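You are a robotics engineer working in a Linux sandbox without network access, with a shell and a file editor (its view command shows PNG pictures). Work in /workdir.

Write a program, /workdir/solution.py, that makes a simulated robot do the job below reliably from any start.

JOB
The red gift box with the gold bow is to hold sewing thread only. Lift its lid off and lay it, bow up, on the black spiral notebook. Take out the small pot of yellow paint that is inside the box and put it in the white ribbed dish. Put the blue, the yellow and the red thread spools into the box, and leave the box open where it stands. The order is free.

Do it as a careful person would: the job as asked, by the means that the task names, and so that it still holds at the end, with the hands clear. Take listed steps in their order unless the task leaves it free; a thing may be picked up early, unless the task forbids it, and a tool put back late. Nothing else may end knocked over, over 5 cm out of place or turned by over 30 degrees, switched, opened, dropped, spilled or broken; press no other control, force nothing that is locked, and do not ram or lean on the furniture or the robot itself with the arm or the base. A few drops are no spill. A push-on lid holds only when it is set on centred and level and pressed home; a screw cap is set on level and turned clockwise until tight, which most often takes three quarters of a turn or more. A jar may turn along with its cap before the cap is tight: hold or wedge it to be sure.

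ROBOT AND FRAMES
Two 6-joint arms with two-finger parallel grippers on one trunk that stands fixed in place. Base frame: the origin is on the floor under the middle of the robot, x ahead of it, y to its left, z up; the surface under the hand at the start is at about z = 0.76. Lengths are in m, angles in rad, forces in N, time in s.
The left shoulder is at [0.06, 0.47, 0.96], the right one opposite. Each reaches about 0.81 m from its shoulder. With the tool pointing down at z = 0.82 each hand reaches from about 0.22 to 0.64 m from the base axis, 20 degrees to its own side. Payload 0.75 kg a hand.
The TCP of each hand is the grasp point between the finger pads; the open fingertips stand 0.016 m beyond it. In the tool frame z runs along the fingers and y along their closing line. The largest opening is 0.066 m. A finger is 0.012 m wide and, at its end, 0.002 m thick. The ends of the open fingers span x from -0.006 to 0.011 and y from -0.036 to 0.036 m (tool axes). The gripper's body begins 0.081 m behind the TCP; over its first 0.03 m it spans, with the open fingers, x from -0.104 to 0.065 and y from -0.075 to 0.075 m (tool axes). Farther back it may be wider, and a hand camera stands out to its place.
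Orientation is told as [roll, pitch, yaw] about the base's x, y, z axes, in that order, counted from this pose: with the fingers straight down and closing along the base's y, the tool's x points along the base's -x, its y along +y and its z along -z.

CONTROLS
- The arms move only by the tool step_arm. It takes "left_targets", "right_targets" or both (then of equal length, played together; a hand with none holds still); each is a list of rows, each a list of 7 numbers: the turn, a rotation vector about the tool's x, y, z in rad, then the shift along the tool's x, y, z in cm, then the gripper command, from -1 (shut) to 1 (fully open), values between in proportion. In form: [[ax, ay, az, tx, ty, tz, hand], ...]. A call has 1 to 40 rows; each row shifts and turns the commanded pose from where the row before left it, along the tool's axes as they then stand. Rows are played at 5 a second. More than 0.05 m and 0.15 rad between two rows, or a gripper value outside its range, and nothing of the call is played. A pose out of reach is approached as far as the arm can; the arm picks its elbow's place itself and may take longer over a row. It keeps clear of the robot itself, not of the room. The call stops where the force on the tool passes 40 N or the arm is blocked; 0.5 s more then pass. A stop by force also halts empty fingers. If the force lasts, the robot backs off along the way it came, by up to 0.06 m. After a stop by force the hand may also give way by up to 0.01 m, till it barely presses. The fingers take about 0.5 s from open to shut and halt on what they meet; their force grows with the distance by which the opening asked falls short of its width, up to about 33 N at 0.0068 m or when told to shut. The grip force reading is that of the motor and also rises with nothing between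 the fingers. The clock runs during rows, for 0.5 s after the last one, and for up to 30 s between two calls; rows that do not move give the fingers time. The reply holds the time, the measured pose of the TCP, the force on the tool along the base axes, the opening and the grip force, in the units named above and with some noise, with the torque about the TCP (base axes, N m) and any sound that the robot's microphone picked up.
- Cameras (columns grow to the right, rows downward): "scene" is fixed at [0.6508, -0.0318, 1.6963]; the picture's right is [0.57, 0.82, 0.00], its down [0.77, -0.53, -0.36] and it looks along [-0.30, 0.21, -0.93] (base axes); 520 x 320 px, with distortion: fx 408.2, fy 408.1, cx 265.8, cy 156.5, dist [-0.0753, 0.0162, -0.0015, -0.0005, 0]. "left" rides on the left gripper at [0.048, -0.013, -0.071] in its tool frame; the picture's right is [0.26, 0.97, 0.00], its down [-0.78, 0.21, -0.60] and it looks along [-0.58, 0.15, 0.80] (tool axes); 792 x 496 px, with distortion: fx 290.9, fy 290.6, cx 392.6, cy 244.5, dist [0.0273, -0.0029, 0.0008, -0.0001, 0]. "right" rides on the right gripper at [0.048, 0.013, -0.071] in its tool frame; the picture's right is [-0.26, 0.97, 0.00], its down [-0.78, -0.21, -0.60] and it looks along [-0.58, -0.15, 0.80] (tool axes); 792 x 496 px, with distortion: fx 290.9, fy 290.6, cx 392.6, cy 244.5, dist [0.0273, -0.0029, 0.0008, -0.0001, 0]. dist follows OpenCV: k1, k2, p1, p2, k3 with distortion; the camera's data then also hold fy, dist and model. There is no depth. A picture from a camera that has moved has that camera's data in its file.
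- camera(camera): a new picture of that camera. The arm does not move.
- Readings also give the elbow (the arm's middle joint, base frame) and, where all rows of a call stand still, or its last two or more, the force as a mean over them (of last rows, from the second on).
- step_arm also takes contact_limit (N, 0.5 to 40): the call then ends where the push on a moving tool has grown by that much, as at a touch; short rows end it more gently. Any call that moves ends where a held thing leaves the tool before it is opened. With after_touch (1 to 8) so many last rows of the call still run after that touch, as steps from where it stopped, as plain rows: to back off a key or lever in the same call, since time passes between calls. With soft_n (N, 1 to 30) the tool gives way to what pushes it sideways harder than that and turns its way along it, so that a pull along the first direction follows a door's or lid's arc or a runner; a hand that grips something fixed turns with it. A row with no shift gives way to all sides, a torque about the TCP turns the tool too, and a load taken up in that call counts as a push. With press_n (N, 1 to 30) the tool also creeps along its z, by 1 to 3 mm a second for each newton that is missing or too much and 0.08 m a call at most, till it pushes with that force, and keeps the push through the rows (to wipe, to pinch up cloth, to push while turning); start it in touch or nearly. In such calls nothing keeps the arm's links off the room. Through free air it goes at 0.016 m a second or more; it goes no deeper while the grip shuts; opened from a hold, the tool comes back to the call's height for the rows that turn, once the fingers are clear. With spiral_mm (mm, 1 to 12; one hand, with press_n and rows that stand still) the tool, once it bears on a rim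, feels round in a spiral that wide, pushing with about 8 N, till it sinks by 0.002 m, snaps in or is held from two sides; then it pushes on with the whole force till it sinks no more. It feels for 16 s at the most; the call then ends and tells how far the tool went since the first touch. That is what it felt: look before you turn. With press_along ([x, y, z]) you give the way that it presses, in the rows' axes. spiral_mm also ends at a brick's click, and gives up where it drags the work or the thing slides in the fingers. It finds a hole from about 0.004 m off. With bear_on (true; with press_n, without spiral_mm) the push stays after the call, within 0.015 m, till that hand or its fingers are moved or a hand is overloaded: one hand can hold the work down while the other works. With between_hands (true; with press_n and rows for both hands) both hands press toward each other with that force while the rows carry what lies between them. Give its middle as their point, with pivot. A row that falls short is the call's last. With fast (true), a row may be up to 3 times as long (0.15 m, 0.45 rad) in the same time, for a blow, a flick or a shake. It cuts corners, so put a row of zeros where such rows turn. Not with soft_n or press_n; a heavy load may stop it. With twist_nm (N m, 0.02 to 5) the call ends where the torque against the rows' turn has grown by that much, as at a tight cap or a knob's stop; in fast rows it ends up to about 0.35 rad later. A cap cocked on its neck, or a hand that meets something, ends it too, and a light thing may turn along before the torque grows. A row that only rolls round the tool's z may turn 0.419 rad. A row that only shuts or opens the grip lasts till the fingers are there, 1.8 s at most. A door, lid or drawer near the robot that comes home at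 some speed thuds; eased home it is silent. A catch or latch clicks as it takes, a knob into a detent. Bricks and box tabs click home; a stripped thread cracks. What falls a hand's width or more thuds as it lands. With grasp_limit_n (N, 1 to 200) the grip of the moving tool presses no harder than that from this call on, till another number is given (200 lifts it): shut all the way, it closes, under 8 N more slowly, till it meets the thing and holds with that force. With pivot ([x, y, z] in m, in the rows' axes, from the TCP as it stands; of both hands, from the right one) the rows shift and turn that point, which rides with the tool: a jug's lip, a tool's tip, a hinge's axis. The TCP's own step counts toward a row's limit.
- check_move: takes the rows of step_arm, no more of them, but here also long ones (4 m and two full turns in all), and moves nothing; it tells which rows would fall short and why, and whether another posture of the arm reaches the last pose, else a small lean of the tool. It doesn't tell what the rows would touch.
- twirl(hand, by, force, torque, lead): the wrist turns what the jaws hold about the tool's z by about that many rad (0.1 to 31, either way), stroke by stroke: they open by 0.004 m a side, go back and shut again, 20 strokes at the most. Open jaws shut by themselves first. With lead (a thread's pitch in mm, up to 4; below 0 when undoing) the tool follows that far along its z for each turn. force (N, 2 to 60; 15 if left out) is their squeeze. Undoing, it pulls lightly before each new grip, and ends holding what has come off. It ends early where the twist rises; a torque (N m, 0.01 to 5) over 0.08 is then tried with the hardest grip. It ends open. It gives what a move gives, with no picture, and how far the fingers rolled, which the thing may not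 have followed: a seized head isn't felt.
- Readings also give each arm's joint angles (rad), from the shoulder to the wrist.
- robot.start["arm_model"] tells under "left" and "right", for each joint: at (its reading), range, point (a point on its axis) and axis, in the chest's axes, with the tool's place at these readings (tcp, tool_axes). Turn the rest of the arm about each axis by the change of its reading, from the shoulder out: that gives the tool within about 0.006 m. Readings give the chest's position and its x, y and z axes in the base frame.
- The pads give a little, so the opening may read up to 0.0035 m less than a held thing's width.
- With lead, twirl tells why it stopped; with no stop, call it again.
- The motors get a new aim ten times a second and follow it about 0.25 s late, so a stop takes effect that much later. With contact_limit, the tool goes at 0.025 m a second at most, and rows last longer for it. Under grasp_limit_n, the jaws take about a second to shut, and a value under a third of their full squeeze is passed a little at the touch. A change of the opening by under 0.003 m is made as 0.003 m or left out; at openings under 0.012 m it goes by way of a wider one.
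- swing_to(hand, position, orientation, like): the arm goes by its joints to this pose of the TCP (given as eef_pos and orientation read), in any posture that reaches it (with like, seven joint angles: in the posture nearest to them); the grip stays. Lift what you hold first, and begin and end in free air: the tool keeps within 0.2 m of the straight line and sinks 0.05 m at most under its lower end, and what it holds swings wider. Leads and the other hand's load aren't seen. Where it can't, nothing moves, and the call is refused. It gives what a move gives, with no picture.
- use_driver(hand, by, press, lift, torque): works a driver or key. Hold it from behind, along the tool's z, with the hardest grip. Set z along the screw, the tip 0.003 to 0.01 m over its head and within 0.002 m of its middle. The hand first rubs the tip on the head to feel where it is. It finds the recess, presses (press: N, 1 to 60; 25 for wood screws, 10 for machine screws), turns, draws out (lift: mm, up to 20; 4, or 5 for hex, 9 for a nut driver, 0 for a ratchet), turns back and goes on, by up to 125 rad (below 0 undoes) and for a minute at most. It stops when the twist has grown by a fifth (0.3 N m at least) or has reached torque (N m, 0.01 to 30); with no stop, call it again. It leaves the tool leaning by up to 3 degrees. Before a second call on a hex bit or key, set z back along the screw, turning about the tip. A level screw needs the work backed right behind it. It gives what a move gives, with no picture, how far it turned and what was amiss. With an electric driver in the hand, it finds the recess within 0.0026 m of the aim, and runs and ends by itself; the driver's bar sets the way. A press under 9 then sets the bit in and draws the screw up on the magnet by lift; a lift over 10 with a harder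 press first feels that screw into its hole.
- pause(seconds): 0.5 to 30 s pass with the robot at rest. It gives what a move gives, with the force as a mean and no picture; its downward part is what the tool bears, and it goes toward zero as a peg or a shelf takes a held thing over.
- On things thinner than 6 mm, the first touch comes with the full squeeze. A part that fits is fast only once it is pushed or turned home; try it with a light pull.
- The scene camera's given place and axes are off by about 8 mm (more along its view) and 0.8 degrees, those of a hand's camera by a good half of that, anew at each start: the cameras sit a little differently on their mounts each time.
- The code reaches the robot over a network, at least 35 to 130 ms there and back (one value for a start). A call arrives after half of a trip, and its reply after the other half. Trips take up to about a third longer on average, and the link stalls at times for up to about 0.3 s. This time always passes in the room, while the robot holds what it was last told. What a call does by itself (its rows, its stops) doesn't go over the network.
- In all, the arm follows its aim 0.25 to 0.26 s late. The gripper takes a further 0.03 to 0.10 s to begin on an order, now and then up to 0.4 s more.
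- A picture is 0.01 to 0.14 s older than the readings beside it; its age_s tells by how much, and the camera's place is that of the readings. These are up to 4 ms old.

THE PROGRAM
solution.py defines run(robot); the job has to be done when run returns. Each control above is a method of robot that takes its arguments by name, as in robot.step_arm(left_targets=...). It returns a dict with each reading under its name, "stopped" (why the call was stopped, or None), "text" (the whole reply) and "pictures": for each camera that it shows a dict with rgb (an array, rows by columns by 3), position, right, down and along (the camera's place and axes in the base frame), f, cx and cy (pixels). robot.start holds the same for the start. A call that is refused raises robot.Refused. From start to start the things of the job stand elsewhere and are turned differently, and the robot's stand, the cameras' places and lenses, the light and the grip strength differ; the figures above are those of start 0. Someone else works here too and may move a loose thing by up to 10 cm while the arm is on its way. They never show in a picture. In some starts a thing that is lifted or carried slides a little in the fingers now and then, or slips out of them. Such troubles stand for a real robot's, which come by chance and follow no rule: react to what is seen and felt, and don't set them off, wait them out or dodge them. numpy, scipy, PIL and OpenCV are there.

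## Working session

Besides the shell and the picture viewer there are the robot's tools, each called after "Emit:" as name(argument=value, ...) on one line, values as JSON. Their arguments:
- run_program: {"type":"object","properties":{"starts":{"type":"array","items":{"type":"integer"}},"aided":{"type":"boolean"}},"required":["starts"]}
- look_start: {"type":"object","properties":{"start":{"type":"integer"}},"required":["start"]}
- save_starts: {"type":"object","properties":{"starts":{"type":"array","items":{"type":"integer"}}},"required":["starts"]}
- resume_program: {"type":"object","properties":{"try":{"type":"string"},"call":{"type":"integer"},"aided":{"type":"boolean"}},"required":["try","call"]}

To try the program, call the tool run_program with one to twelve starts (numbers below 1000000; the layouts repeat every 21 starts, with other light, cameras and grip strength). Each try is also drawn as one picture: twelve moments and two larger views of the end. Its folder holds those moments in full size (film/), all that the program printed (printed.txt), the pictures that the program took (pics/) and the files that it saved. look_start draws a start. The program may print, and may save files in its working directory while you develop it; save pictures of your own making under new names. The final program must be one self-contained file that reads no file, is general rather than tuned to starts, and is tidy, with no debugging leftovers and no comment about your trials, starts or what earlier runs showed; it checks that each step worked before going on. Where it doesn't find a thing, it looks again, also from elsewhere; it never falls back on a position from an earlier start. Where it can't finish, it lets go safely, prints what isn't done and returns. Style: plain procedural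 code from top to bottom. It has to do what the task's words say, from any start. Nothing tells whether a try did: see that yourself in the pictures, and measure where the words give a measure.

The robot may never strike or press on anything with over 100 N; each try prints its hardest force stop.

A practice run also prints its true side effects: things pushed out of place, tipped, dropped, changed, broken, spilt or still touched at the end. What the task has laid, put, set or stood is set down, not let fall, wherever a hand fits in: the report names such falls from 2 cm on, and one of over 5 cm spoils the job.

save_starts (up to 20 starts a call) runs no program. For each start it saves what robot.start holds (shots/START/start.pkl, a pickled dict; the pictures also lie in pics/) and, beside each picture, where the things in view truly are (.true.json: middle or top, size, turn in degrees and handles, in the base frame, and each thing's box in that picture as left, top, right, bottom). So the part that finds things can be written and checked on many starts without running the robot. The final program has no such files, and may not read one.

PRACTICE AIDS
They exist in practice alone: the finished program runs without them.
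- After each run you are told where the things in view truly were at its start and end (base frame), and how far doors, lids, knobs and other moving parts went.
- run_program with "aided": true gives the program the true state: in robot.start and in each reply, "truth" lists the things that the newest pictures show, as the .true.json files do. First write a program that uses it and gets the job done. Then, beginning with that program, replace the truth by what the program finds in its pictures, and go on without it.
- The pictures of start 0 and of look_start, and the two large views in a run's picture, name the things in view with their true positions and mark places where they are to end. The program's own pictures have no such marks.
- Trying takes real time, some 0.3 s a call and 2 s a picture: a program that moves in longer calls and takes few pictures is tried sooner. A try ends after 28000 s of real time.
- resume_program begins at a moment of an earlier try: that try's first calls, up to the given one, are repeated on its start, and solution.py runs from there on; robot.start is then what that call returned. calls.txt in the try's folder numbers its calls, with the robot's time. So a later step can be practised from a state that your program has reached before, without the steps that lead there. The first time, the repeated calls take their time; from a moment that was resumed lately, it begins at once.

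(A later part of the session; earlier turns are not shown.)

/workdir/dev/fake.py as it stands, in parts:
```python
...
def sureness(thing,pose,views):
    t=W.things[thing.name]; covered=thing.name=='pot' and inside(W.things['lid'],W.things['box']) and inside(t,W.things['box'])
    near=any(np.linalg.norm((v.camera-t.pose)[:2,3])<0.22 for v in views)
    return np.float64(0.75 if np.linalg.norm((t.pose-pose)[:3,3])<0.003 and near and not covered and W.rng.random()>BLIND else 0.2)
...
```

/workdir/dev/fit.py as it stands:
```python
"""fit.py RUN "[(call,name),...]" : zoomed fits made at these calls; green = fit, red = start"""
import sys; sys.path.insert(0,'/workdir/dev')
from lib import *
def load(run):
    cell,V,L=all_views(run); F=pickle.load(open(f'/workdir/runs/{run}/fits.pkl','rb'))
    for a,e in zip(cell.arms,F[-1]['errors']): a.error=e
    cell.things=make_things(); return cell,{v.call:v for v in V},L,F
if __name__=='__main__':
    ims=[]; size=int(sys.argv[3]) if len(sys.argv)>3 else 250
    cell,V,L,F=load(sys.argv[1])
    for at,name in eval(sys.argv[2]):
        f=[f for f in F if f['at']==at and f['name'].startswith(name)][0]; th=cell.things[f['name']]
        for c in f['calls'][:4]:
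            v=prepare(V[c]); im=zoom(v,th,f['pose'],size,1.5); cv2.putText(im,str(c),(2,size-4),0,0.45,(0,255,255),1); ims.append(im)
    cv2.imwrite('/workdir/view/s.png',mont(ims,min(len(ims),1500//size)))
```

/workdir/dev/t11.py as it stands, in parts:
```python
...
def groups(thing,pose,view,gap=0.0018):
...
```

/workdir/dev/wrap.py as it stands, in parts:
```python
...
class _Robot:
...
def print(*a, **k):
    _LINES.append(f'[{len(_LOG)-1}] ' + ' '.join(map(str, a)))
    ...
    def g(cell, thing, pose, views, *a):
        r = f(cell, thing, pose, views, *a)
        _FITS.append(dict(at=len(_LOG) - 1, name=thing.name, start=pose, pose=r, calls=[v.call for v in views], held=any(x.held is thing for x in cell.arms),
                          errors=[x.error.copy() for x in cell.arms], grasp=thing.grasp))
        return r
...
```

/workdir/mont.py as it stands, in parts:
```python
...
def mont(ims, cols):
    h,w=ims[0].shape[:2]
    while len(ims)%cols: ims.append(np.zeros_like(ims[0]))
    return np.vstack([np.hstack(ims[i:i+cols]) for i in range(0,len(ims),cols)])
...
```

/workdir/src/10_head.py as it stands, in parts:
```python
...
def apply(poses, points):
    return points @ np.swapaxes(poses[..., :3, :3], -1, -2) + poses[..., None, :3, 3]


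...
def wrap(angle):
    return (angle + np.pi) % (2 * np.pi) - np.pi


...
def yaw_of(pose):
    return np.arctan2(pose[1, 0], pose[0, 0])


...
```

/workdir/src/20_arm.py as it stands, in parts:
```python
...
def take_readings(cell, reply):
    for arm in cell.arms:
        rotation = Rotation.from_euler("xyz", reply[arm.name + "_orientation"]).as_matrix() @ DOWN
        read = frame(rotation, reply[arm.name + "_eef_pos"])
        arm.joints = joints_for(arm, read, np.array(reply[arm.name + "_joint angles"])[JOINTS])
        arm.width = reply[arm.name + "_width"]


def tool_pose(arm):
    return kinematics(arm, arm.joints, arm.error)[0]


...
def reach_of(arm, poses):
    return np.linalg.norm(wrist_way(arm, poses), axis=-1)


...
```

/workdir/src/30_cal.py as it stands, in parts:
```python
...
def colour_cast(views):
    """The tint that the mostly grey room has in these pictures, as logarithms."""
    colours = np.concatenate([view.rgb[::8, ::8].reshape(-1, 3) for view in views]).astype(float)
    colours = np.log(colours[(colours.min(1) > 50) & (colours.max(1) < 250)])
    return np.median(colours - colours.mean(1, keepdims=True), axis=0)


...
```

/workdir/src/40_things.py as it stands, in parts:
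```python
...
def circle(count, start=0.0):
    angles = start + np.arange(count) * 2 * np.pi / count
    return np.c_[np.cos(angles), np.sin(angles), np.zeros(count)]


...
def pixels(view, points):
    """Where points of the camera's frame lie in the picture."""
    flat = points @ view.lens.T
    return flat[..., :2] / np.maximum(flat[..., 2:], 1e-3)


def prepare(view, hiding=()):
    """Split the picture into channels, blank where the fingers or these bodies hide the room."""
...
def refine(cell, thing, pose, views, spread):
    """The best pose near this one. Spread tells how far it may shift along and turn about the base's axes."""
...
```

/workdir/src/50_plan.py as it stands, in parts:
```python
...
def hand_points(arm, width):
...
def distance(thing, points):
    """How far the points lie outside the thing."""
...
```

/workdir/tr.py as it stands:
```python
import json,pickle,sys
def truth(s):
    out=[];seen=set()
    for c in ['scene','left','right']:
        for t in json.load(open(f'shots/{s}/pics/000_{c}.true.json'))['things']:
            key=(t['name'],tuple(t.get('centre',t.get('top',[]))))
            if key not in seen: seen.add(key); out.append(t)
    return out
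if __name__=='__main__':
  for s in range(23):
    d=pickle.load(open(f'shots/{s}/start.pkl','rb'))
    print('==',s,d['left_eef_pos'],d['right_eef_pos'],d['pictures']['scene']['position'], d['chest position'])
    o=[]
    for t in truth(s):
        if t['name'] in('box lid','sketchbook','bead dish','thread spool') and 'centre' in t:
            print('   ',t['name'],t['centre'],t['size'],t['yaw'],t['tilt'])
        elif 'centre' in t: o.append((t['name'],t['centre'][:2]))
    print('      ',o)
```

```bash
cd /workdir && python dev/sum.py runs/020_* | cut -c1-160; grep -E "box|lid|plan" runs/020_start101/notes.txt | cut -c1-140 | head -60
```

```text
020_start101 legs 7 | grasp xy 1.5 z -2.2..0.6 | place xy 3.3 z 0.1..7.2 | surveys 1
     [-1] PLAN {} {'lid': 0.039, 'notebook': 0.066, 'dish': 0.092, 'blue spool': 0.049, 'box': 0.049}
     [30] MADE-UP SHIFT lid [-0.006 -0.039  0.   ]
     [30] MADE-UP SHIFT notebook [-0.066 -0.007  0.   ]
     [32] Trouble: the lid is not where it was.
     [79] Trouble: the lid does not rest in its place as it should.
     [181] MADE-UP SHIFT blue spool [0.04  0.028 0.   ]
     [181] MADE-UP SHIFT box [-0.049  0.003  0.   ]
     [184] Trouble: the blue spool is not where it was.
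020_start104 legs 10 | grasp xy 2.8 z -2.3..2.3 | place xy 1.8 z 0.3..2.4 | surveys 1
     [-1] PLAN {} {'lid': 0.073, 'notebook': 0.084, 'dish': 0.077, 'blue spool': 0.085, 'box': 0.039}
     [30] MADE-UP SHIFT lid [-0.072  0.013  0.   ]
     [30] MADE-UP SHIFT notebook [-0.064  0.054  0.   ]
     [32] Trouble: the lid is not where it was.
     [80] Trouble: the lid does not rest in its place as it should.
     [92] MADE-UP SHIFT dish [-0.07  -0.033  0.   ]
     [245] MADE-UP SHIFT blue spool [0.045 0.072 0.   ]
     [245] MADE-UP SHIFT box [0.036 0.016 0.   ]
     [249] Trouble: the blue spool is not where it was.
020_start107 legs 9 | grasp xy 2.4 z -1.4..0.5 | place xy 2.7 z 1.4..2.2 | surveys 1
     [-1] PLAN {} {'lid': 0.085, 'notebook': 0.095, 'dish': 0.052, 'blue spool': 0.046, 'box': 0.097}
     [30] MADE-UP SHIFT lid [-0.022 -0.082  0.   ]
     [30] MADE-UP SHIFT notebook [0.08  0.051 0.   ]
     [32] Trouble: the lid is not where it was.
     [80] Trouble: the lid does not rest in its place as it should.
     [92] MADE-UP SHIFT dish [ 0.028 -0.044  0.   ]
     [199] MADE-UP SHIFT blue spool [-0.043 -0.015  0.   ]
     [199] MADE-UP SHIFT box [0.038 0.089 0.   ]
     [203] Trouble: the blue spool is not where it was.
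020_start110 legs 8 | grasp xy 2.7 z -2.8..1.4 | place xy 4.1 z -2.1..10.1 | surveys 1
     load 166 pot [-3.   1.5  9. ] rot -0 0.42 0.71
     load 227 pot [-2.6  1.5  7. ] rot 2 0.32 0.75
     load 342 red spool [-0.  0. -4.] rot -0 0.39 0.35
     [-1] PLAN {} {'lid': 0.033, 'notebook': 0.045, 'dish': 0.07, 'blue spool': 0.034, 'box': 0.06}
     [30] MADE-UP SHIFT lid [ 0.027 -0.018  0.   ]
     [30] MADE-UP SHIFT notebook [0.042 0.016 0.   ]
     [32] Trouble: the lid is not where it was.
     [86] Trouble: the lid does not rest in its place as it should.
     [98] MADE-UP SHIFT dish [-0.036 -0.06   0.   ]
     [252] MADE-UP SHIFT blue spool [-0.034  0.002  0.   ]
     [252] MADE-UP SHIFT box [-0.055  0.023  0.   ]
     [255] Trouble: the blue spool is not where it was.
glance {'lid': [0.05, 0.11, 0.28], 'pot': [0.53, 0.53, 0.6], 'dish': [0.13, 0.19, 0.2], 'spool': [0.1, 0.11, 0.13], 'box': [0.06, 0.08, 0.09]}
search {'lid/far': [0.74, 0.76], 'spool/far': [0.72, 0.73], 'notebook/far': [0.78, 0.78], 'dish/far': [0.77, 0.84], 'lid': [0.7, 0.71], 'notebook': [0.5, 0.57],
[-1] PLAN {} {'lid': 0.039, 'notebook': 0.066, 'dish': 0.092, 'blue spool': 0.049, 'box': 0.049}
[30]  . search lid 0 14 [0.5028 0.1073 0.8464] tilt 1 sure 0.76
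[30] MADE-UP SHIFT lid [-0.006 -0.039  0.   ]
[30]  . plan lid left home 0.004 tilt 21 hold 0.0270
[32]  . glance lid [ 5.6 -5.6 -0.3] sure 0.11
[32] Trouble: the lid is not where it was.
[38]  . search lid 0 3 [0.5028 0.1074 0.8455] tilt 1 sure 0.75
[38]  . plan lid left home 0.004 tilt 9 hold 0.0270
[40]  . glance lid [ 0.   0.1 -0. ] sure 0.72
[47]  . glance lid [ 0.2 -0.6 -0. ] sure 0.67
[58]  . load lid [-1.  0. -1.] [ 0. -0.  0.] sure 0.43 -> 0.40 w 0.0149
[61]  . load lid [ 0.  -1.5  0. ] [ 0. -0.  0.] sure 0.37 -> 0.36 w 0.0149
[79]  . search lid 1 3 [0.3772 0.2665 0.7856] tilt 1 sure 0.91
[79] Trouble: the lid does not rest in its place as it should.
[85]  . search lid 0 3 [0.3771 0.2666 0.7861] tilt 1 sure 0.79
[91]  . search box 1 3 [0.5019 0.1071 0.8087] tilt 0 sure 0.93
[91]  . plan pot left spare 0.004 tilt 3 hold 0.0050
[136]  . plan pot left home 0.0005 tilt 42 hold 0.0160
[181] MADE-UP SHIFT box [-0.049  0.003  0.   ]
[181]  . plan blue spool left home 0.004 tilt -0 hold 0.0080
[193]  . plan yellow spool left home 0.004 tilt 18 hold 0.0080
[222]  . glance box [-7.6 -6.5 -0.3] sure 0.14
[231]  . search box 1 3 [0.497  0.1141 0.8084] tilt 0 sure 0.66
[234]  . glance box [0.5 1.1 0.1] sure 0.80
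[252]  . search box 1 3 [0.4971 0.1152 0.8086] tilt 0 sure 0.93
[252]  . plan red spool left home 0.004 tilt -0 hold 0.0040
[279]  . glance box [-0.1  0.2  0. ] sure 0.78
[296]  . search box 1 3 [0.4972 0.1153 0.8086] tilt 0 sure 0.92
[296]  . plan blue spool left home 0.004 tilt -0 hold 0.0040
[325]  . glance box [0.2 0.3 0.3] sure 0.80
[343]  . search box 1 3 [0.497  0.1153 0.8087] tilt 0 sure 0.93
[343]  . plan lid left home 0.004 tilt -0 hold 0.0270
[346]  . glance lid [0.3 0.1 0. ] sure 0.71
[353]  . glance lid [0.2 0.6 0. ] sure 0.65
[364]  . load lid [-1. -0. -1.] [-0. -0.  0.] sure 0.53 -> 0.42 w 0.0151
[370]  . load lid [-0.  0. -1.] [ 0.  0. -0.] sure 0.48 -> 0.50 w 0.0151
[388]  . search lid 1 3 [0.4469 0.2819 0.7857] tilt 2 sure 0.87
[394]  . search lid 1 3 [0.4467 0.282  0.7867] tilt 2 sure 0.87
[406]  . search box 1 3 [0.4971 0.1153 0.8087] tilt 0 sure 0.93
```

```bash
cd /workdir && grep -E "box|lid|plan|at place|at grasp" runs/020_start110/notes.txt | cut -c1-140 | head -80; ls runs/020_start110
```

```text
[-1] PLAN {} {'lid': 0.033, 'notebook': 0.045, 'dish': 0.07, 'blue spool': 0.034, 'box': 0.06}
[30]  . search lid 0 14 [0.4918 0.0968 0.8502] tilt 2 sure 0.76
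[30] MADE-UP SHIFT lid [ 0.027 -0.018  0.   ]
[30]  . plan lid left home 0.004 tilt 27 hold 0.0270
[32]  . glance lid [-1.4 17.2 -0.1] sure 0.28
[32] Trouble: the lid is not where it was.
[38]  . search lid 0 3 [0.4912 0.0971 0.8451] tilt 3 sure 0.77
[38]  . plan lid left home 0.004 tilt 15 hold 0.0270
[40]  . glance lid [-0.6 -0.7  0. ] sure 0.75
[48]  . glance lid [ 0.1 -0.1  0.1] sure 0.68
[53]  . at grasp [ 0.4 -0.6 -0.5] [-0.  -0.1  0. ]
[59]  . load lid [ 1.   1.5 -0. ] [ 0.   2.3 -0. ] sure 0.47 -> 0.48 w 0.0149
[62]  . load lid [ 5.  -1.5 -2.1] [ 0.   4.6 -0. ] sure 0.38 -> 0.44 w 0.0149
[69]  . at place [ 1.4 -0.8  3.2] [-0.1 -0.5 -0.1] True
[80]  . search lid 1 3 [0.4008 0.2882 0.7863] tilt 5 sure 0.82
[86] Trouble: the lid does not rest in its place as it should.
[92]  . search lid 0 3 [0.4011 0.2888 0.7867] tilt 7 sure 0.70
[98]  . search box 1 3 [0.49   0.098  0.8089] tilt 0 sure 0.89
[98]  . plan pot left spare 0.004 tilt 3 hold 0.0050
[114]  . at grasp [-1.2 -0.7  0.2] [-0.3  0.2  0.2]
[133]  . at place [ 1.4 -0.9  3.1] [ 0.   0.1 -0.3] False
[144]  . plan pot right home 0.004 tilt 3 hold 0.0090
[160]  . at grasp [0.3 1.2 0.8] [-0.   0.   0.1]
[192]  . at place [ 0.5 -0.6  0.3] [-0.3  0.   0. ] False
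[204]  . plan pot right home 0.004 tilt 21 hold 0.0125
[221]  . at grasp [ 0.1  0.1 -1.2] [-0.  -0.1  0.1]
[239]  . at place [-1.4 -1.6 -2.1] [-0.4  0.3 -0.1] True
[252] MADE-UP SHIFT box [-0.055  0.023  0.   ]
[252]  . plan blue spool left home 0.004 tilt 18 hold 0.0080
[264]  . plan yellow spool left home 0.004 tilt 21 hold 0.0080
[279]  . at grasp [ 1.  -0.8  0.7] [ 0.1 -0.4 -0. ]
[291]  . glance box [ 1.9 -6.8 -0.2] sure 0.09
[300]  . search box 1 3 [0.4974 0.0926 0.7993] tilt 0 sure 0.64
[303]  . glance box [-3.3  1.9  0.3] sure 0.55
[309]  . at place [ 3.3 -2.4 10.1] [-0.6 -1.  -0.4] True
[320]  . search box 1 3 [0.5025 0.0987 0.8087] tilt 0 sure 0.87
[320]  . plan red spool left home 0.004 tilt -0 hold 0.0040
[336]  . at grasp [-1.7  2.1 -2.8] [0.4 0.2 0.1]
[348]  . glance box [-0.2 -0.2  0.1] sure 0.72
[355]  . at place [-0.5  0.  -1.7] [-0.1 -0.1  0. ] True
[366]  . search box 1 3 [0.5023 0.0987 0.8086] tilt 0 sure 0.89
[366]  . plan blue spool left home 0.004 tilt 21 hold 0.0080
[381]  . at grasp [-0.9  0.1 -0.4] [-0.2  0.1 -0.2]
[393]  . glance box [0.3 0.2 0.2] sure 0.76
[399]  . at place [-1.6 -0.4  0.6] [0.2 0.3 0. ] True
[410]  . search box 1 3 [0.5024 0.0987 0.8087] tilt 0 sure 0.89
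[410]  . plan lid left home 0.004 tilt 6 hold 0.0270
[413]  . glance lid [ 0.6  0.2 -0.1] sure 0.66
[420]  . glance lid [ 0.3  0.7 -0.1] sure 0.61
[424]  . at grasp [ 1.  -0.1  1.4] [ 0.  -0.2 -0.3]
[430]  . load lid [ 0. -0.  1.] [ 0.  0. -0.] sure 0.38 -> 0.38 w 0.0149
[432]  . load lid [ 1.  -1.5 -0. ] [ 0. -0. -0.] sure 0.44 -> 0.49 w 0.0149
[439]  . at place [ 2.9 -1.9  7.2] [-0.5 -1.3  0.1] True
[450]  . search lid 1 3 [0.3576 0.2705 0.7873] tilt 1 sure 0.90
[456]  . search lid 1 3 [0.3575 0.2709 0.7881] tilt 1 sure 0.90
[468]  . search box 1 3 [0.5024 0.0987 0.8087] tilt 0 sure 0.89
calls.txt
film
film.png
fits.pkl
log.pkl
notes.txt
pics
printed.txt
solution.py
```

```bash
cd /workdir && sed -n '/^\[27/,/^\[32/p' runs/020_start110/notes.txt | cut -c1-150; head -30 dev/t11.py; echo ------; head -30 dev/t14.py; echo; sed -n 286,312p runs/020_start110/calls.txt | cut -c1-200
```

```text
[275]  . glance yellow spool [ 0.6  0.4 -0. ] sure 0.77
[279]  . at grasp [ 1.  -0.8  0.7] [ 0.1 -0.4 -0. ]
[280]  . width 0.0238
[285]  . load yellow spool [-0.  -1.5 -0. ] [ 0. -0. -0.] sure 0.78 -> 0.78 w 0.0238
[291]  . load yellow spool [-0.6 -0.   0.9] [ 0.   2.3 -0. ] sure 0.79 -> 0.79 w 0.0238
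[291]  . glance box [ 1.9 -6.8 -0.2] sure 0.09
[300]  . search box 1 3 [0.4974 0.0926 0.7993] tilt 0 sure 0.64
[303]  . load yellow spool [-0.6 -0.   0.9] [0.  2.3 0. ] sure 0.80 -> 0.80 w 0.0238
[303]  . glance box [-3.3  1.9  0.3] sure 0.55
[309]  . at place [ 3.3 -2.4 10.1] [-0.6 -1.  -0.4] True
[320]  . search box 1 3 [0.5025 0.0987 0.8087] tilt 0 sure 0.87
import sys; sys.path.insert(0,'/workdir/dev')
from fit import *
def groups(thing,pose,view,gap=0.0018):
    pr=projections_of(view,pose[None]); eyes=(pose[:3,:3].T@(view.camera[:3,3]-pose[:3,3]))[None]; out=[]; marks=[]
    for one in thing.edges if is_upright(pose) else thing.lying_edges:
        front,back=(eyes@face.T>np.sum(face*one.points,1) for face in one.faces)
        drop=sample(view,one.channel,pr,one.points-min(gap,one.thickness)*one.outward)-sample(view,one.channel,pr,one.points+gap*one.outward)
        facing=front&~back; shown=facing&np.isfinite(drop); h=np.tanh(drop/one.contrast); h=np.maximum(h,-one.reverse*h)
        out.append('%d/%d/%.2f'%(facing.sum(),shown.sum(),h[shown].mean() if shown.any() else 0))
        marks+= [(p,x) for p,x,s in zip(one.points,h[0],shown[0]) if s]
    return out,marks
def zoom2(view,thing,pose,out=370,k=1.4):
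    c=apply(np.linalg.inv(view.camera),pose[None,:3,3])[0]; r=k*np.linalg.norm(thing.half[1:])*view.lens[0,0]/max(c[2],0.03); c=pixels(view,c)
    M=np.array([[2*r/out,0,c[0]-r],[0,2*r/out,c[1]-r]],float)
    im=cv2.warpAffine(np.ascontiguousarray(view.rgb[:,:,::-1]),M,(out,out),flags=cv2.INTER_CUBIC|cv2.WARP_INVERSE_MAP)
    g,marks=groups(thing,pose,view)
    for p,x in marks:
        q=(pixels(view,apply(np.linalg.inv(view.camera)@pose,p[None])[0])-c+r)*out/(2*r)
        cv2.circle(im,(int(q[0]),int(q[1])),2,(0,255,0) if x>0.6 else (0,255,255) if x>0.25 else (255,0,255),-1)
    cv2.putText(im,'%.2f '%match(thing,pose[None],view,0.0018)[0]+' '.join(g),(2,12),0,0.4,(255,255,0),1)
    return im
if __name__=='__main__':
    ims=[]
    for run,at,name in eval(sys.argv[1]):
        cell,V,L,F=load(run); vs=list(V.values())[:14]
        for a in cell.arms: a.cast=colour_cast([v for v in vs if v.arm is a])
        for n in ('lid','box'):
            fs=[f for f in F if f['name']==n and not f['held'] and f['at']<=at and len(f['calls'])<14]
            if fs: cell.things[n].pose,cell.things[n].known=fs[-1]['pose'],True
        f=[f for f in F if f['at']==at and f['name'].startswith(name) and not f['held']][0]; th=cell.things[f['name']]
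------
import sys,time; sys.path.insert(0,'/workdir/dev')
from t11 import *
ims=[]
for run,ats in eval(sys.argv[1]):
    cell,V,L,F=load(run); vs=list(V.values())[:14]
    for a in cell.arms: a.cast=colour_cast([v for v in vs if v.arm is a])
    for at in ats:
        f=[f for f in F if f['at']==at and f['held']][0]; th=cell.things[f['name']]; v=prepare(V[at])
        im=np.ascontiguousarray(v.rgb[:,:,::-1]); g,marks=groups(th,f['start'],v)
        for p,x in marks:
            q=pixels(v,apply(np.linalg.inv(v.camera)@f['start'],p[None])[0]); cv2.circle(im,(int(q[0]),int(q[1])),3,(0,255,0) if x>0.6 else (0,255,255) if x>0.25 else (255,0,255),-1)
        cv2.putText(im,' '.join(g),(2,16),0,0.6,(255,255,0),2); ims.append(im)
cv2.imwrite('/workdir/view/s.png',mont(ims,2))

286 451.0 s step_arm
287 452.1 s step_arm
288 453.5 s step_arm
289 454.6 s step_arm
290 459.2 s step_arm
291 459.3 s camera
292 460.4 s step_arm
293 462.8 s step_arm
294 466.8 s step_arm
295 466.8 s camera
296 467.8 s step_arm
297 470.8 s step_arm
298 470.8 s camera
299 473.9 s step_arm
300 473.9 s camera
301 480.6 s step_arm
302 485.0 s step_arm
303 485.0 s camera
304 486.6 s step_arm
305 489.1 s step_arm
306 490.3 s step_arm
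307 491.5 s step_arm
308 492.4 s step_arm
309 493.6 s step_arm
310 494.9 s step_arm
311 496.1 s step_arm
312 497.5 s step_arm
```

```bash
cd /workdir && sed -n 30,50p dev/t11.py; cat dev/fit.py; cat > dev/t16.py <<'E'
import sys; sys.path.insert(0,'/workdir/dev')
from t11 import *
run=sys.argv[1]; ats=eval(sys.argv[2]); name=sys.argv[3]
cell,V,L,F=load(run); vs=list(V.values())[:14]
for a in cell.arms: a.cast=colour_cast([v for v in vs if v.arm is a])
ims=[]
for at in ats:
    fs=[f for f in F if f['at']==at and f['name']==name and not f['held']]; th=cell.things[name]
    views=[prepare(V[c]) for c in fs[0]['calls']]
    f=max(fs,key=lambda f: sureness(th,f['pose'],views))
    print(at,[(np.round(g['start'][:3,3],3).tolist(),np.round(g['pose'][:3,3],4).tolist(),round(float(sureness(th,g['pose'],views)),2)) for g in fs])
    for v in views:
        im=np.ascontiguousarray(v.rgb[:,:,::-1]); g,marks=groups(th,f['pose'],v)
        for p,x in marks:
            q=pixels(v,apply(np.linalg.inv(v.camera)@f['pose'],p[None])[0]); cv2.circle(im,(int(q[0]),int(q[1])),3,(0,255,0) if x>0.6 else (0,255,255) if x>0.25 else (255,0,255),-1)
        cv2.putText(im,' '.join(g),(2,16),0,0.6,(255,255,0),2); ims.append(im)
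cv2.imwrite('/workdir/view/s.png',mont(ims,2))
E
OMP_NUM_THREADS=1 python dev/t16.py 020_start110 "[300,303]" box
```

```text
        f=[f for f in F if f['at']==at and f['name'].startswith(name) and not f['held']][0]; th=cell.things[f['name']]
        for c in f['calls'][:3]:
            v=prepare(V[c]); limit_sight(cell,th,v); ims.append(zoom2(v,th,f['pose']))
    cv2.imwrite('/workdir/view/s.png',mont(ims,4))
"""fit.py RUN "[(call,name),...]" : zoomed fits made at these calls; green = fit, red = start"""
import sys; sys.path.insert(0,'/workdir/dev')
from lib import *
def load(run):
    cell,V,L=all_views(run); F=pickle.load(open(f'/workdir/runs/{run}/fits.pkl','rb'))
    for a,e in zip(cell.arms,F[-1]['errors']): a.error=e
    cell.things=make_things(); return cell,{v.call:v for v in V},L,F
if __name__=='__main__':
    ims=[]; size=int(sys.argv[3]) if len(sys.argv)>3 else 250
    cell,V,L,F=load(sys.argv[1])
    for at,name in eval(sys.argv[2]):
        f=[f for f in F if f['at']==at and f['name'].startswith(name)][0]; th=cell.things[f['name']]
        for c in f['calls'][:4]:
            v=prepare(V[c]); im=zoom(v,th,f['pose'],size,1.5); cv2.putText(im,str(c),(2,size-4),0,0.45,(0,255,255),1); ims.append(im)
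    cv2.imwrite('/workdir/view/s.png',mont(ims,min(len(ims),1500//size)))
300 [([0.435, 0.121, 0.809], [0.4346, 0.0954, 0.8007], 0.15), ([0.493, 0.083, 0.808], [0.4974, 0.0926, 0.7993], 0.64), ([0.482, 0.094, 0.808], [0.4967, 0.0921, 0.8004], 0.63), ([0.504, -0.063, 0.808], [0.4949, -0.065, 0.808], 0.16), ([0.314, 0.083, 0.808], [0.3127, 0.0848, 0.805], 0.18), ([0.325, 0.094, 0.808], [0.3204, 0.0941, 0.8035], 0.25), ([0.482, -0.063, 0.808], [0.4672, -0.0626, 0.8082], 0.19)]
303 [([0.497, 0.093, 0.799], [0.4941, 0.0946, 0.7996], 0.5)]
```

View /workdir/view/s.png

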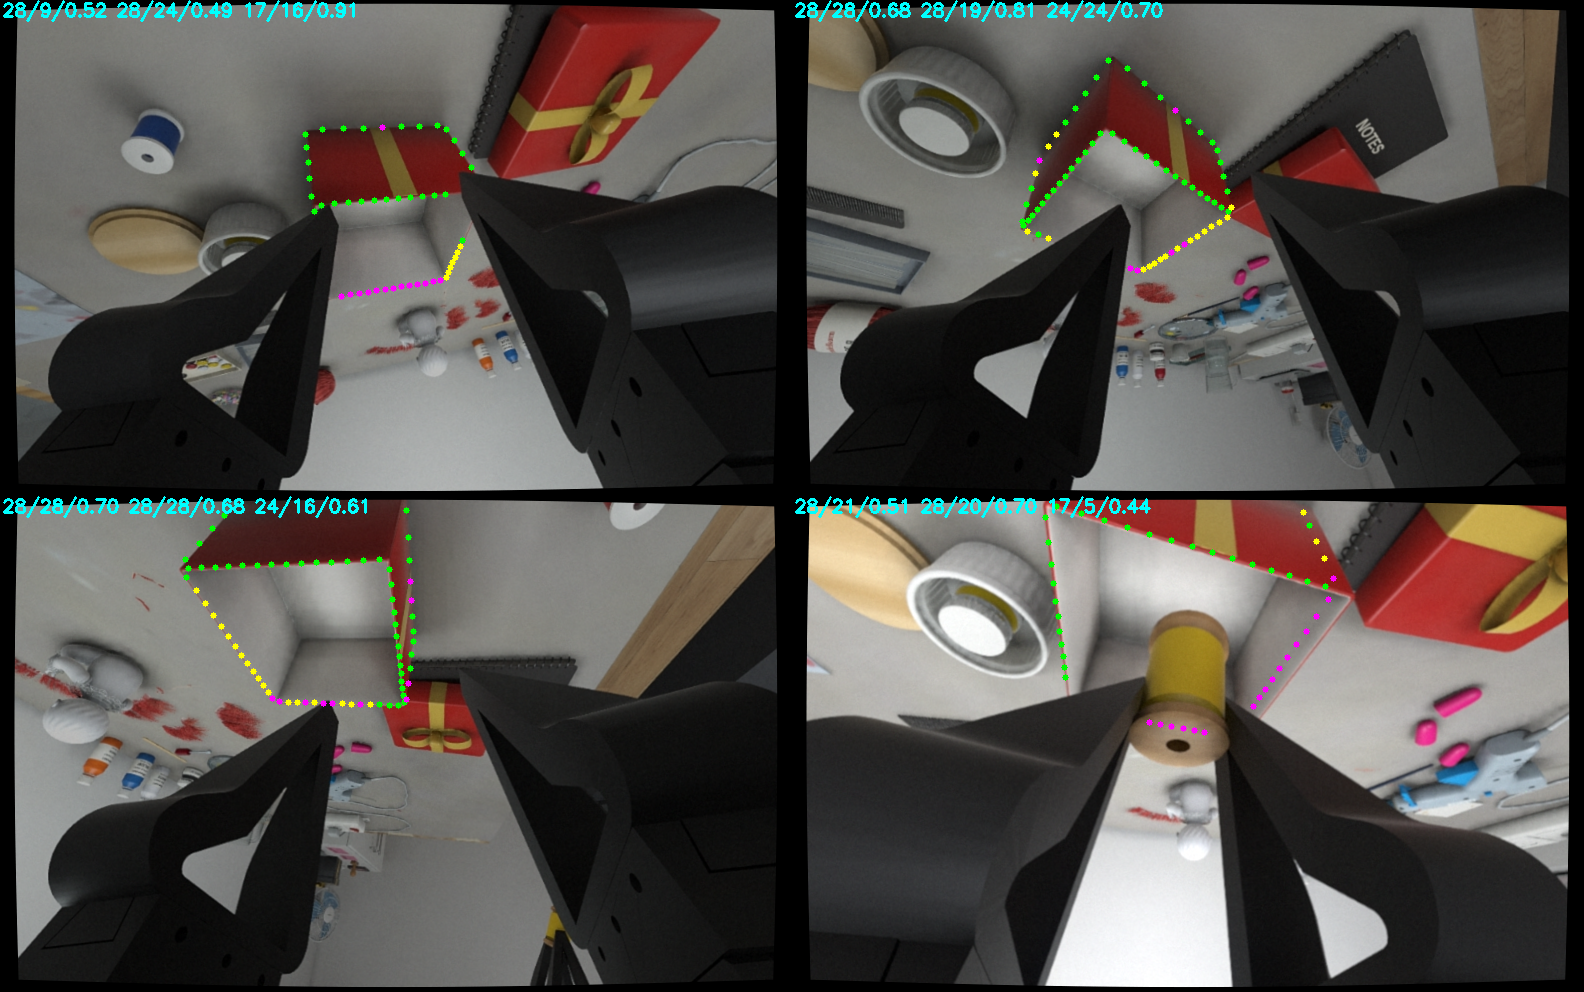

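```bash
cd /workdir && cat > dev/t17.py <<'E'
import sys; sys.path.insert(0,'/workdir/dev')
from t11 import *
run=sys.argv[1]; a,b=eval(sys.argv[2])
cell,V,L,F=load(run); vs=list(V.values())[:14]
for x in cell.arms: x.cast=colour_cast([v for v in vs if v.arm is x])
th=cell.things['box']; p0=[f for f in F if f['name']=='box' and not f['held']][0]['pose']
for c,v in V.items():
    if a<=c<=b:
        v=prepare(v); p=refine(cell,th,p0,[v],np.array([0.006,0.006,0.001,0,0,0.12]))
        print(c,v.arm.name,np.round(1000*(p-p0)[:3,3],1),'yaw %.1f'%np.degrees(wrap(yaw_of(p)-yaw_of(p0))),'sure %.2f'%sureness(th,p,[v]))
E
OMP_NUM_THREADS=1 python dev/t17.py 020_start101 "(88,235)"; sed -n '/^\[91\]/,/^\[231/p' runs/020_start101/notes.txt | cut -c1-130
```

```text
89 left [-0.2  0.4  0.5] yaw -0.1 sure 0.82
91 left [ 0.  -0.3 -0. ] yaw 0.1 sure 0.80
94 left [0.  0.7 0.6] yaw -0.1 sure 0.80
103 left [-0.5  0.1  0.7] yaw 0.9 sure 0.44
112 left [0.1 0.3 0.9] yaw 0.6 sure 0.72
118 left [-0.4  0.2  0.6] yaw 0.7 sure 0.67
132 left [ 7.5 -7.7 -0.3] yaw -13.0 sure 0.12
134 left [0.2 0.3 0.4] yaw 0.0 sure 0.72
136 left [ 0.2 -1.  -0.1] yaw -1.3 sure 0.30
139 left [-0.5 -1.7  0.4] yaw -0.0 sure 0.00
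147 left [-2.4 -2.   0.1] yaw 2.6 sure 0.00
157 left [-4.1 -1.3  0.9] yaw 5.1 sure 0.00
163 left [-0.   0.2  0.7] yaw 0.2 sure 0.62
177 left [-4.6  8.  -0.1] yaw -11.0 sure 0.51
179 left [-4.7  8.3  0.5] yaw -10.0 sure 0.75
181 left [-4.6  7.9  0.4] yaw -10.0 sure 0.81
184 left [-4.7  7.6  0.2] yaw -10.0 sure 0.58
189 left [-4.3  8.7  0.1] yaw -10.2 sure 0.76
191 left [-4.6  8.5 -0. ] yaw -10.2 sure 0.81
193 left [-5.2  7.5  0.1] yaw -9.9 sure 0.61
196 left [-4.1  8.5 -0.2] yaw -9.7 sure 0.58
205 left [8.1 7.  0.4] yaw -4.6 sure 0.26
216 left [3.3 6.3 0.2] yaw -4.8 sure 0.28
222 left [-4.7  8.1  0.1] yaw -10.1 sure 0.64
226 right [-4.5  6.9  0.1] yaw -10.0 sure 0.56
229 right [-4.7  7.1 -0.4] yaw -10.0 sure 0.60
231 right [-5.2  7.1 -0.1] yaw -9.7 sure 0.72
234 left [-4.4  8.1  0. ] yaw -9.9 sure 0.72
[91]  . search box 1 3 [0.5019 0.1071 0.8087] tilt 0 sure 0.93
[91]  . search pot 0 3 [0.5027 0.1069 0.7864] tilt 0 sure 0.72
[91]  . plan pot left spare 0.004 tilt 3 hold 0.0050
[94]  . glance pot [ 0.3  0.4 -0. ] sure 0.71
[103]  . glance pot [ 0.   0.1 -0.2] sure 0.69
[106]  . at grasp [-0.6  0.1  0.3] [-0.1 -0.2  0.2]
[107]  . width 0.0378
[112]  . load pot [ 1.  -1.5 -2. ] [ 0. -0.  0.] sure 0.75 -> 0.74 w 0.0378
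[118]  . load pot [ 1.  -1.5 -1. ] [ 0. -0. -0.] sure 0.56 -> 0.55 w 0.0378
[125]  . at place [ 0.8 -0.7  2.6] [ 0.  -0.   0.3] False
[136]  . search pot 1 3 [ 0.2945 -0.0462  0.7811] tilt 0 sure 0.88
[136]  . plan pot left home 0.0005 tilt 42 hold 0.0160
[139]  . glance pot [-0.1 -0.5  0.1] sure 0.82
[147]  . glance pot [-0.3 -1.   0.6] sure 0.64
[151]  . at grasp [-0.2  0.9  0.2] [ 0.1 -0.2 -0.2]
[152]  . width 0.0394
[157]  . load pot [ 1.  0. -1.] [-0. -0. -0.] sure 0.48 -> 0.70 w 0.0394
[163]  . load pot [0. 0. 0.] [ 0.  0. -0.] sure 0.65 -> 0.65 w 0.0394
[163]  . glance dish [ 1.4 -0.7 -0. ] sure 0.41
[170]  . at place [ 3.3 -0.5  7.2] [-0.7 -0.6  0.2] True
[181]  . search dish 1 3 [0.6347 0.0746 0.7838] tilt 0 sure 1.01
[181]  . search pot 1 3 [0.6381 0.0725 0.7908] tilt 0 sure 0.89
[181] MADE-UP SHIFT blue spool [0.04  0.028 0.   ]
[181] MADE-UP SHIFT box [-0.049  0.003  0.   ]
[181]  . plan blue spool left home 0.004 tilt -0 hold 0.0080
[184]  . glance blue spool [-6.6 -5.5 -0. ] sure 0.13
[184] Trouble: the blue spool is not where it was.
[193]  . search blue spool 0 3 [0.3296 0.0232 0.7797] tilt 0 sure 0.63
[193]  . plan yellow spool left home 0.004 tilt 18 hold 0.0080
[196]  . glance yellow spool [-0.2  1.2  0. ] sure 0.73
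[205]  . glance yellow spool [0.5 0.3 0.1] sure 0.68
[210]  . at grasp [-1.2  0.6 -2.2] [ 0.2  0.1 -0. ]
[211]  . width 0.0224
[216]  . load yellow spool [-0.8 -1.5  1. ] [-0.   2.3 -0. ] sure 0.68 -> 0.73 w 0.0224
[222]  . load yellow spool [-0.8 -1.5  1. ] [0.  2.3 0. ] sure 0.75 -> 0.77 w 0.0224
[222]  . glance box [-7.6 -6.5 -0.3] sure 0.14
[231]  . search box 1 3 [0.497  0.1141 0.8084] tilt 0 sure 0.66
```

```bash
cd /workdir && grep -l "0.0005" runs/*/notes.txt | while read f; do echo $f $(grep "plan.*0.0005" $f | cut -c1-70) ; done | tail -30; cat > dev/t18.py <<'E'
import sys; sys.path.insert(0,'/workdir/dev')
from t11 import *
run=sys.argv[1]; a,b=eval(sys.argv[2]); side=int(sys.argv[3])
cell,V,L,F=load(run)
th=cell.things['box']; th.pose=[f for f in F if f['name']=='box' and not f['held']][0]['pose']
arm=cell.arms[side]
for c in range(a,b):
    take_readings(cell,L[c][2]); T=tool_pose(arm); P=hand_points(arm,arm.width); d=distance(th,apply(T,P)); k=d.argmin()
    print(c,L[c][0],np.round(T[:3,3],4),'w %.3f'%arm.width,'clear %.1f'%(1000*d[k]),np.round(1000*P[k]),'in box frame',np.round(1000*apply(np.linalg.inv(th.pose)@T,P[k:k+1])[0]),L[c][2][arm.name+'_ft_force'],'reach %.3f'%reach_of(arm,T))
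E
OMP_NUM_THREADS=1 python dev/t18.py 020_start101 "(160,178)" 0
```

```text
runs/011_start1/notes.txt [118] . plan pot right home 0.0005 tilt 48 hold 0.0160 [139] . plan pot right home 0.0005 tilt 48 hold 0.0160 [160] . plan pot right home 0.0005 tilt 48 hold 0.0160 [182] . plan pot right home 0.0005 tilt 48 hold 0.0160 [203] . plan pot right home 0.0005 tilt 48 hold 0.0160 [224] . plan pot right home 0.0005 tilt 48 hold 0.0160
runs/011_start17/notes.txt [119] . plan pot left home 0.0005 tilt 42 hold 0.0160
runs/012_start1/notes.txt [121] . plan pot right home 0.0005 tilt 51 hold 0.0125 [164] . plan pot right home 0.0005 tilt 51 hold 0.0125 [209] . plan pot right home 0.0005 tilt 51 hold 0.0125
runs/013_start38/notes.txt [121] . plan pot left home 0.0005 tilt 42 hold 0.0160
runs/015_start3004/notes.txt [122] . plan pot right home 0.0005 tilt 48 hold 0.0125 [171] . plan pot right home 0.0005 tilt 51 hold 0.0125
runs/015_start6007/notes.txt [122] . plan pot right home 0.0005 tilt 48 hold 0.0125
runs/015_start9010/notes.txt [173] . plan pot right home 0.0005 tilt 51 hold 0.0125
runs/016_start67/notes.txt [30] . plan lid left home 0.0005 tilt -0 hold 0.0270 [38] . plan lid left home 0.0005 tilt 15 hold 0.0270
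runs/020_start101/notes.txt [136] . plan pot left home 0.0005 tilt 42 hold 0.0160
160 step_arm [ 0.2954 -0.0412  0.8896] w 0.039 clear 92.7 [ 30.  79. -84.] in box frame [-85. 116. 124.] [-0.5, -0.9, -8.3] reach 0.467
161 step_arm [ 0.2938 -0.042   0.928 ] w 0.039 clear 125.2 [ 30.  79. -84.] in box frame [-85. 117. 161.] [-0.7, -0.6, -8.9] reach 0.474
162 step_arm [0.5601 0.0925 0.9246] w 0.039 clear 52.3 [ 6. 22. 15.] in box frame [  5. -69. 101.] [-13.0, 11.9, 0.8] reach 0.520Traceback (most recent call last):
  File "/workdir/dev/t18.py", line 8, in <module>
    take_readings(cell,L[c][2]); T=tool_pose(arm); P=hand_points(arm,arm.width); d=distance(th,apply(T,P)); k=d.argmin()
    ~~~~~~~~~~~~~^^^^^^^^^^^^^^
  File "/workdir/src/20_arm.py", line 45, in take_readings
    rotation = Rotation.from_euler("xyz", reply[arm.name + "_orientation"]).as_matrix() @ DOWN
                                          ~~~~~^^^^^^^^^^^^^^^^^^^^^^^^^^^
KeyError: 'left_orientation'
```

```bash
cd /workdir && sed -i "s/^for c in range(a,b):/for c in [c for c in range(a,b) if L[c][0]=='step_arm']:/" dev/t18.py && OMP_NUM_THREADS=1 python dev/t18.py 020_start101 "(160,178)" 0; ls runs/020_start101/film | head -20
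```

```text
160 step_arm [ 0.2954 -0.0412  0.8896] w 0.039 clear 92.7 [ 30.  79. -84.] in box frame [-85. 116. 124.] [-0.5, -0.9, -8.3] reach 0.467
161 step_arm [ 0.2938 -0.042   0.928 ] w 0.039 clear 125.2 [ 30.  79. -84.] in box frame [-85. 117. 161.] [-0.7, -0.6, -8.9] reach 0.474
162 step_arm [0.5601 0.0925 0.9246] w 0.039 clear 52.3 [ 6. 22. 15.] in box frame [  5. -69. 101.] [-13.0, 11.9, 0.8] reach 0.520
164 step_arm [0.6323 0.0748 0.9242] w 0.039 clear 75.7 [ 11. -30.  -4.] in box frame [ -55. -108.  111.] [-2.0, -0.2, 2.6] reach 0.571
165 step_arm [0.6322 0.0771 0.8544] w 0.039 clear 14.0 [ 22. -47. -40.] in box frame [-54. -72.  61.] [-7.5, 4.6, 3.6] reach 0.567
166 step_arm [0.6356 0.0742 0.8419] w 0.039 clear 3.9 [ 25. -47. -46.] in box frame [-55. -69.  50.] [6.2, -3.1, 5.3] reach 0.567
167 step_arm [0.6324 0.0735 0.8252] w 0.039 clear 0.3 [ 25. -47. -46.] in box frame [-55. -66.  34.] [3.3, -2.1, 5.0] reach 0.565
168 step_arm [0.6335 0.0739 0.8234] w 0.039 clear -0.2 [ 30. -12. -72.] in box frame [-15. -62.  48.] [2.7, -2.7, 6.9] reach 0.565
169 step_arm [0.6343 0.0742 0.8207] w 0.039 clear -0.9 [ 27. -47. -52.] in box frame [-52. -63.  32.] [-9.7, 8.2, 10.9] reach 0.565
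170 step_arm [0.6361 0.074  0.82  ] w 0.039 clear -1.6 [ 39.   0. -72.] in box frame [ -0. -64.  37.] [-11.5, 11.3, 12.4] reach 0.566
171 step_arm [0.6358 0.0738 0.8184] w 0.048 clear -1.7 [ 31. -11. -72.] in box frame [-13. -64.  41.] [-8.6, 7.4, 12.3] reach 0.566
172 step_arm [0.632  0.0747 0.8172] w 0.048 clear -1.6 [ 25. -51. -46.] in box frame [-57. -64.  26.] [-4.3, 3.7, -4.4] reach 0.566
173 step_arm [0.6345 0.0745 0.83  ] w 0.048 clear -0.3 [ 39.   0. -72.] in box frame [ -0. -62.  48.] [3.6, -2.8, -8.1] reach 0.567
174 step_arm [0.6339 0.0724 0.8597] w 0.048 clear 18.1 [ 22. -51. -40.] in box frame [-63. -71.  66.] [11.5, -9.8, -6.9] reach 0.567
175 step_arm [0.6361 0.0753 0.9539] w 0.048 clear 101.8 [ 10. -32.   2.] in box frame [ -59. -116.  137.] [20.2, -14.9, -1.6] reach 0.570
176 step_arm [0.5792 0.1496 0.9573] w 0.048 clear 79.4 [  6. -26.  15.] in box frame [ 37. -55. 128.] [14.9, -8.9, -2.1] reach 0.569
00_0s.png
01_27s.png
02_55s.png
03_106s.png
04_133s.png
05_177s.png
06_223s.png
07_285s.png
08_358s.png
09_424s.png
10_524s.png
11_644s.png
```

```bash
cd /workdir && cat dev/fake.py; cat dev/lib.py | head -40; cat dev/ed.py
```

```text
"""offline logic test with perfect eyes and a kinematic world: fake.py "seeds" drops shifts blind [v]"""
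import sys,time,traceback; sys.path.insert(0,'/workdir/dev')
import lib
from lib import *
from tr import truth
os.chdir('/workdir'); cv2.setNumThreads(1)
START=pickle.load(open('runs/013_start13/log.pkl','rb'))[0][2]
lib.FRICTION=np.zeros(6); lib._FITS=[]
DROP,SHIFT,BLIND=map(float,sys.argv[2:5]); VERB=len(sys.argv)>5
W=SimpleNamespace()
def say(*a):
    s=' '.join(map(str,a))
    if VERB: print(s)
    if not s.startswith(' . ') or s.startswith(' . plan'): W.lines.append(s.replace(' . plan ','>').split(' tilt')[0])
lib.print=say
def inside(t,h): return np.abs((np.linalg.inv(h.pose)@t.pose)[:2,3]).max()<h.half[0]-0.01
def settle(t,fell):
    th=W.things
    if fell and t.is_round:
        R=np.eye(3) if W.rng.random()<0.4 else turn(W.rng.uniform(0,7)*UP)@turn([0,np.pi/2,0])
        for k in range(300):
            t.pose=frame(R,t.pose[:3,3]+np.r_[W.rng.normal(0,0.01,2),0]); settle(t,False)
            if room_at(W,t,apply(t.pose,hull_points(t,(-0.8,0,0.8)))).min()>-0.0005: break
        return
    if fell: 
        t.pose=frame(turn(yaw_of(t.pose)*UP),t.pose[:3,3])
    floor=TABLE+(0.004 if t.is_round and inside(t,th['box']) else 0.008 if t.is_round and inside(t,th['dish']) else 0.013 if inside(t,th['notebook']) else 0)
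    if t.name=='lid' and np.linalg.norm((t.pose-th['box'].pose)[:2,3])<0.13: floor=TABLE+0.097
    z=floor+(t.half[2] if is_upright(t.pose) else t.half[0])
    if not fell and abs(t.pose[2,3]-z)>0.006 and W.releasing: say('RELEASED %s at %.0f mm tilt %.0f'%(t.name,1000*(t.pose[2,3]-z),np.degrees(tilt_of(t.pose))))
    t.pose=at_height(t.pose,z)
def play(cell,arm,rows):
    W.calls+=1; pose=tool_pose(arm)
    if W.rng.random()<SHIFT/400:
        t=list(W.things.values())[W.rng.integers(8)]; box=W.things['box']
        riders=[o for o in W.things.values() if o is not t and o.home and not t.home and inside(o,t)]
        far=all(np.linalg.norm((tool_pose(a)-t.pose)[:3,3])>0.2 for a in cell.arms)
        if far and not W.held and not (t.home and inside(t,t.home)) and not (t.home and inside(t,box)):
            old=t.pose; by=W.rng.uniform(0.02,0.1)*circle(1,W.rng.uniform(0,7))[0]; t.pose=shifted(old,by)
            for o in riders: o.known=False
            ok=room_at(W,t,apply(t.pose,hull_points(t,(-0.8,0,0.8)))).min()>0.005 and 0.25<t.pose[0,3]<0.58
            for o in riders: o.known=True; o.pose=shifted(o.pose,by*ok)
            if ok: say('SHIFT',t.name,np.round(by[:2],2))
            else: t.pose=old
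    for k,r in enumerate(rows):
        pose=pose@frame(turn(r[:3]),0.01*np.array(r[3:6])); arm.joints=joints_for(arm,pose,arm.joints); now=tool_pose(arm)
        if np.linalg.norm((now-pose)[:3,3])>0.003: say('UNREACHED')
        held=W.held if W.held and W.held[0] is arm else None
        if r[6]==-1 and arm.width>0 and not held:
            arm.width=0.0; pad=apply(now,PAD[None])
            for t in W.things.values():
                if t.home and distance(t,pad.astype(np.float32))[0]<-0.003: W.held=held=(arm,t,np.linalg.inv(now)@t.pose); arm.width=t.width
        elif r[6]>-1:
            arm.width=(r[6]+1)*WIDEST/2
            if held: W.releasing=True; settle(held[1],False); W.releasing=False; W.held=held=None; W.last=W.calls
        if held:
            t=held[1]; t.pose=now@held[2]
            if np.any(r[:6]) and t.pose[2,3]>0.81 and W.rng.random()<DROP/150:
                W.held=None; W.dropped=W.calls; arm.width=0.0; settle(t,True); say('DROP',t.name,np.round(t.pose[:3,3],2),'lying' if not is_upright(t.pose) else ''); return 'the held thing left the tool'
        if now[2,3]<0.93 and np.any(r[:6]) and W.calls>W.dropped+5:
            pts=apply(now,hand_points(arm,arm.width)).astype(np.float32)
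            if held: pts=np.r_[pts,apply(t.pose,0.9*hull_points(t)).astype(np.float32)]
            for o in W.things.values():
                if not (held and o is held[1]) and not (held and t.name=='lid' and o.name in('box','pot')) and np.linalg.norm((o.pose-now)[:3,3])<0.25:
                    d=distance(o,pts).min()
                    if d<-0.002 and (o.name,W.calls//8) not in W.hits: W.hits.add((o.name,W.calls//8)); say('HIT %s %.0f'%(o.name,1000*d))
lib.play=play
lib.take_view=lambda cell,arm:SimpleNamespace(arm=arm,camera=tool_pose(arm),call=0,width=arm.width,joints=arm.joints,lens=np.eye(3))
lib.prepare=lambda v,h=():v
lib.calibrate=lambda c,v:100
lib.colour_cast=lambda v:0
lib.camera_pose=lambda v,e:v.camera
lib.limit_sight=lambda *a:None
lib.sample=lambda view,ch,pr,pts:np.zeros((len(pr),len(pts)))
lib.evidence=lambda th,poses,views,gap:np.ones(len(poses))
def true_for(thing,start):
    P=W.things[thing.name].pose
    return frame(start[:3,:3],P[:3,3]) if thing.is_round and is_upright(P) and is_upright(start) else P
def refine_at_rest(cell,thing,pose,views):
    P=true_for(thing,pose); return P if np.linalg.norm((P-pose)[:3,3])<0.015 else pose
lib.refine_at_rest=refine_at_rest
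def sureness(thing,pose,views):
    t=W.things[thing.name]; covered=thing.name=='pot' and inside(W.things['lid'],W.things['box']) and inside(t,W.things['box'])
    near=any(np.linalg.norm((v.camera-t.pose)[:2,3])<0.22 for v in views)
    return np.float64(0.75 if np.linalg.norm((t.pose-pose)[:3,3])<0.003 and near and not covered and W.rng.random()>BLIND else 0.2)
lib.sureness=sureness
lib.likely_poses=lambda cell,thing,views,rot,h:[W.things[thing.name].pose,frame(position=[W.rng.uniform(0.2,0.7),W.rng.uniform(-0.4,0.55),0.78])]
for seed in eval(sys.argv[1]):
    W.rng=np.random.default_rng(seed); W.things=th=make_things(); sp=['blue spool','yellow spool','red spool']; W.lines=[]; W.held=None; W.calls=0; W.dropped=-9; W.hits=set(); W.releasing=False
    for t in truth(seed%21):
        if t['name'] in NAMES and 'centre' in t:
            n=NAMES[t['name']]; P=true_pose(t,n)
            if n=='spool': n=sp.pop(0)
            th[n].pose=P
    if sp: th[sp[0]].pose=frame(position=[0.6,0.2,0.7815]) if False else frame(position=[0.38,-0.19,0.7815])
    th['box'].pose=at_height(th['lid'].pose,0.8085); th['pot'].pose=at_height(th['lid'].pose,0.7865); th['lid'].pose=at_height(th['lid'].pose,0.8455)
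    for t in th.values(): t.known=True
    t0=time.time()
    try: lib.run(SimpleNamespace(start=START))
    except Exception: print(traceback.format_exc()[-900:])
    bad=[t.name for t in th.values() if t.home and not is_home(t)]
    print(seed,'%.0fs'%(time.time()-t0),W.calls,'OK' if not bad else 'FAILED %s'%bad,' | '.join(l.replace('Trouble: ','!').replace(' spool','').replace(' 0.004','') for l in W.lines if not l.startswith('>') or bad or VERB),flush=True)
import sys, glob, os, pickle, re
sys.path.insert(0,'/workdir')
from mont import mont
for _f in sorted(glob.glob('/workdir/src/*.py')): exec(compile(open(_f).read(), _f, 'exec'))
np.set_printoptions(suppress=True, linewidth=200, precision=4)
def load_log(run):
    L=pickle.load(open(f'/workdir/runs/{run}/log.pkl','rb'))
    files=sorted(glob.glob(f'/workdir/runs/{run}/pics/*.png'),key=lambda f:int(os.path.basename(f).split('_')[0]))
    files=[f for f in files if not os.path.basename(f).startswith('000_')]
    k=0
    for name,args,d in L:
        if name=='camera':
            for c,p in d['pictures'].items():
                assert files[k].endswith(c+'.png'); p['file']=files[k]; k+=1
    return L
class End(BaseException): pass
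class Replay:
    class Refused(Exception): pass
    def __init__(s,L): s.L=L; s.i=0; s.start=L[0][2]
    def __getattr__(s,name):
        def f(**kw):
            s.i+=1
            if s.i>=len(s.L) or s.L[s.i][0]!=name: raise End(f'diverged at {s.i}: wanted {name}')
            d=s.L[s.i][2]
            for p in d['pictures'].values(): p['rgb']=cv2.imread(p['file'])[:,:,::-1]
            return d
        return f
def all_views(run):
    L=load_log(run); robot=Replay(L)
    cell=SimpleNamespace(robot=robot, arms=[make_arm(robot.start, n) for n in ('left', 'right')], random=np.random.default_rng(0))
    take_readings(cell,robot.start); V=[]
    for i,(name,args,d) in enumerate(L):
        if name=='camera':
            robot.i=i-1; v=take_view(cell,cell.arms[args['camera']=='right']); v.call=i; v.truth=d.get('truth'); v.all_joints=[a.joints for a in cell.arms]; V.append(v)
        elif 'left_eef_pos' in d: take_readings(cell,d)
    return cell,V,L
def pix(v,T,X):
    Y=apply(np.linalg.inv(T),X); return (Y@v.lens.T)[...,:2]/Y[...,2:]
def calibrated(run,n=14):
    cell,V,L=all_views(run); f=f'/workdir/dev/cal_{run}.pkl'
def sub(path, old, new):
    s = open(path).read(); assert s.count(old) == 1, (path, old, s.count(old)); open(path, 'w').write(s.replace(old, new))
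def between(path, a, b, new):
    s = open(path).read(); i = s.index(a); j = s.index(b, i) if b else len(s); open(path, 'w').write(s[:i] + new + s[j:])
H, A, C, T, P, X = ['/workdir/src/' + n for n in ('10_head.py', '20_arm.py', '30_cal.py', '40_things.py', '50_plan.py', '60_act.py')]
```

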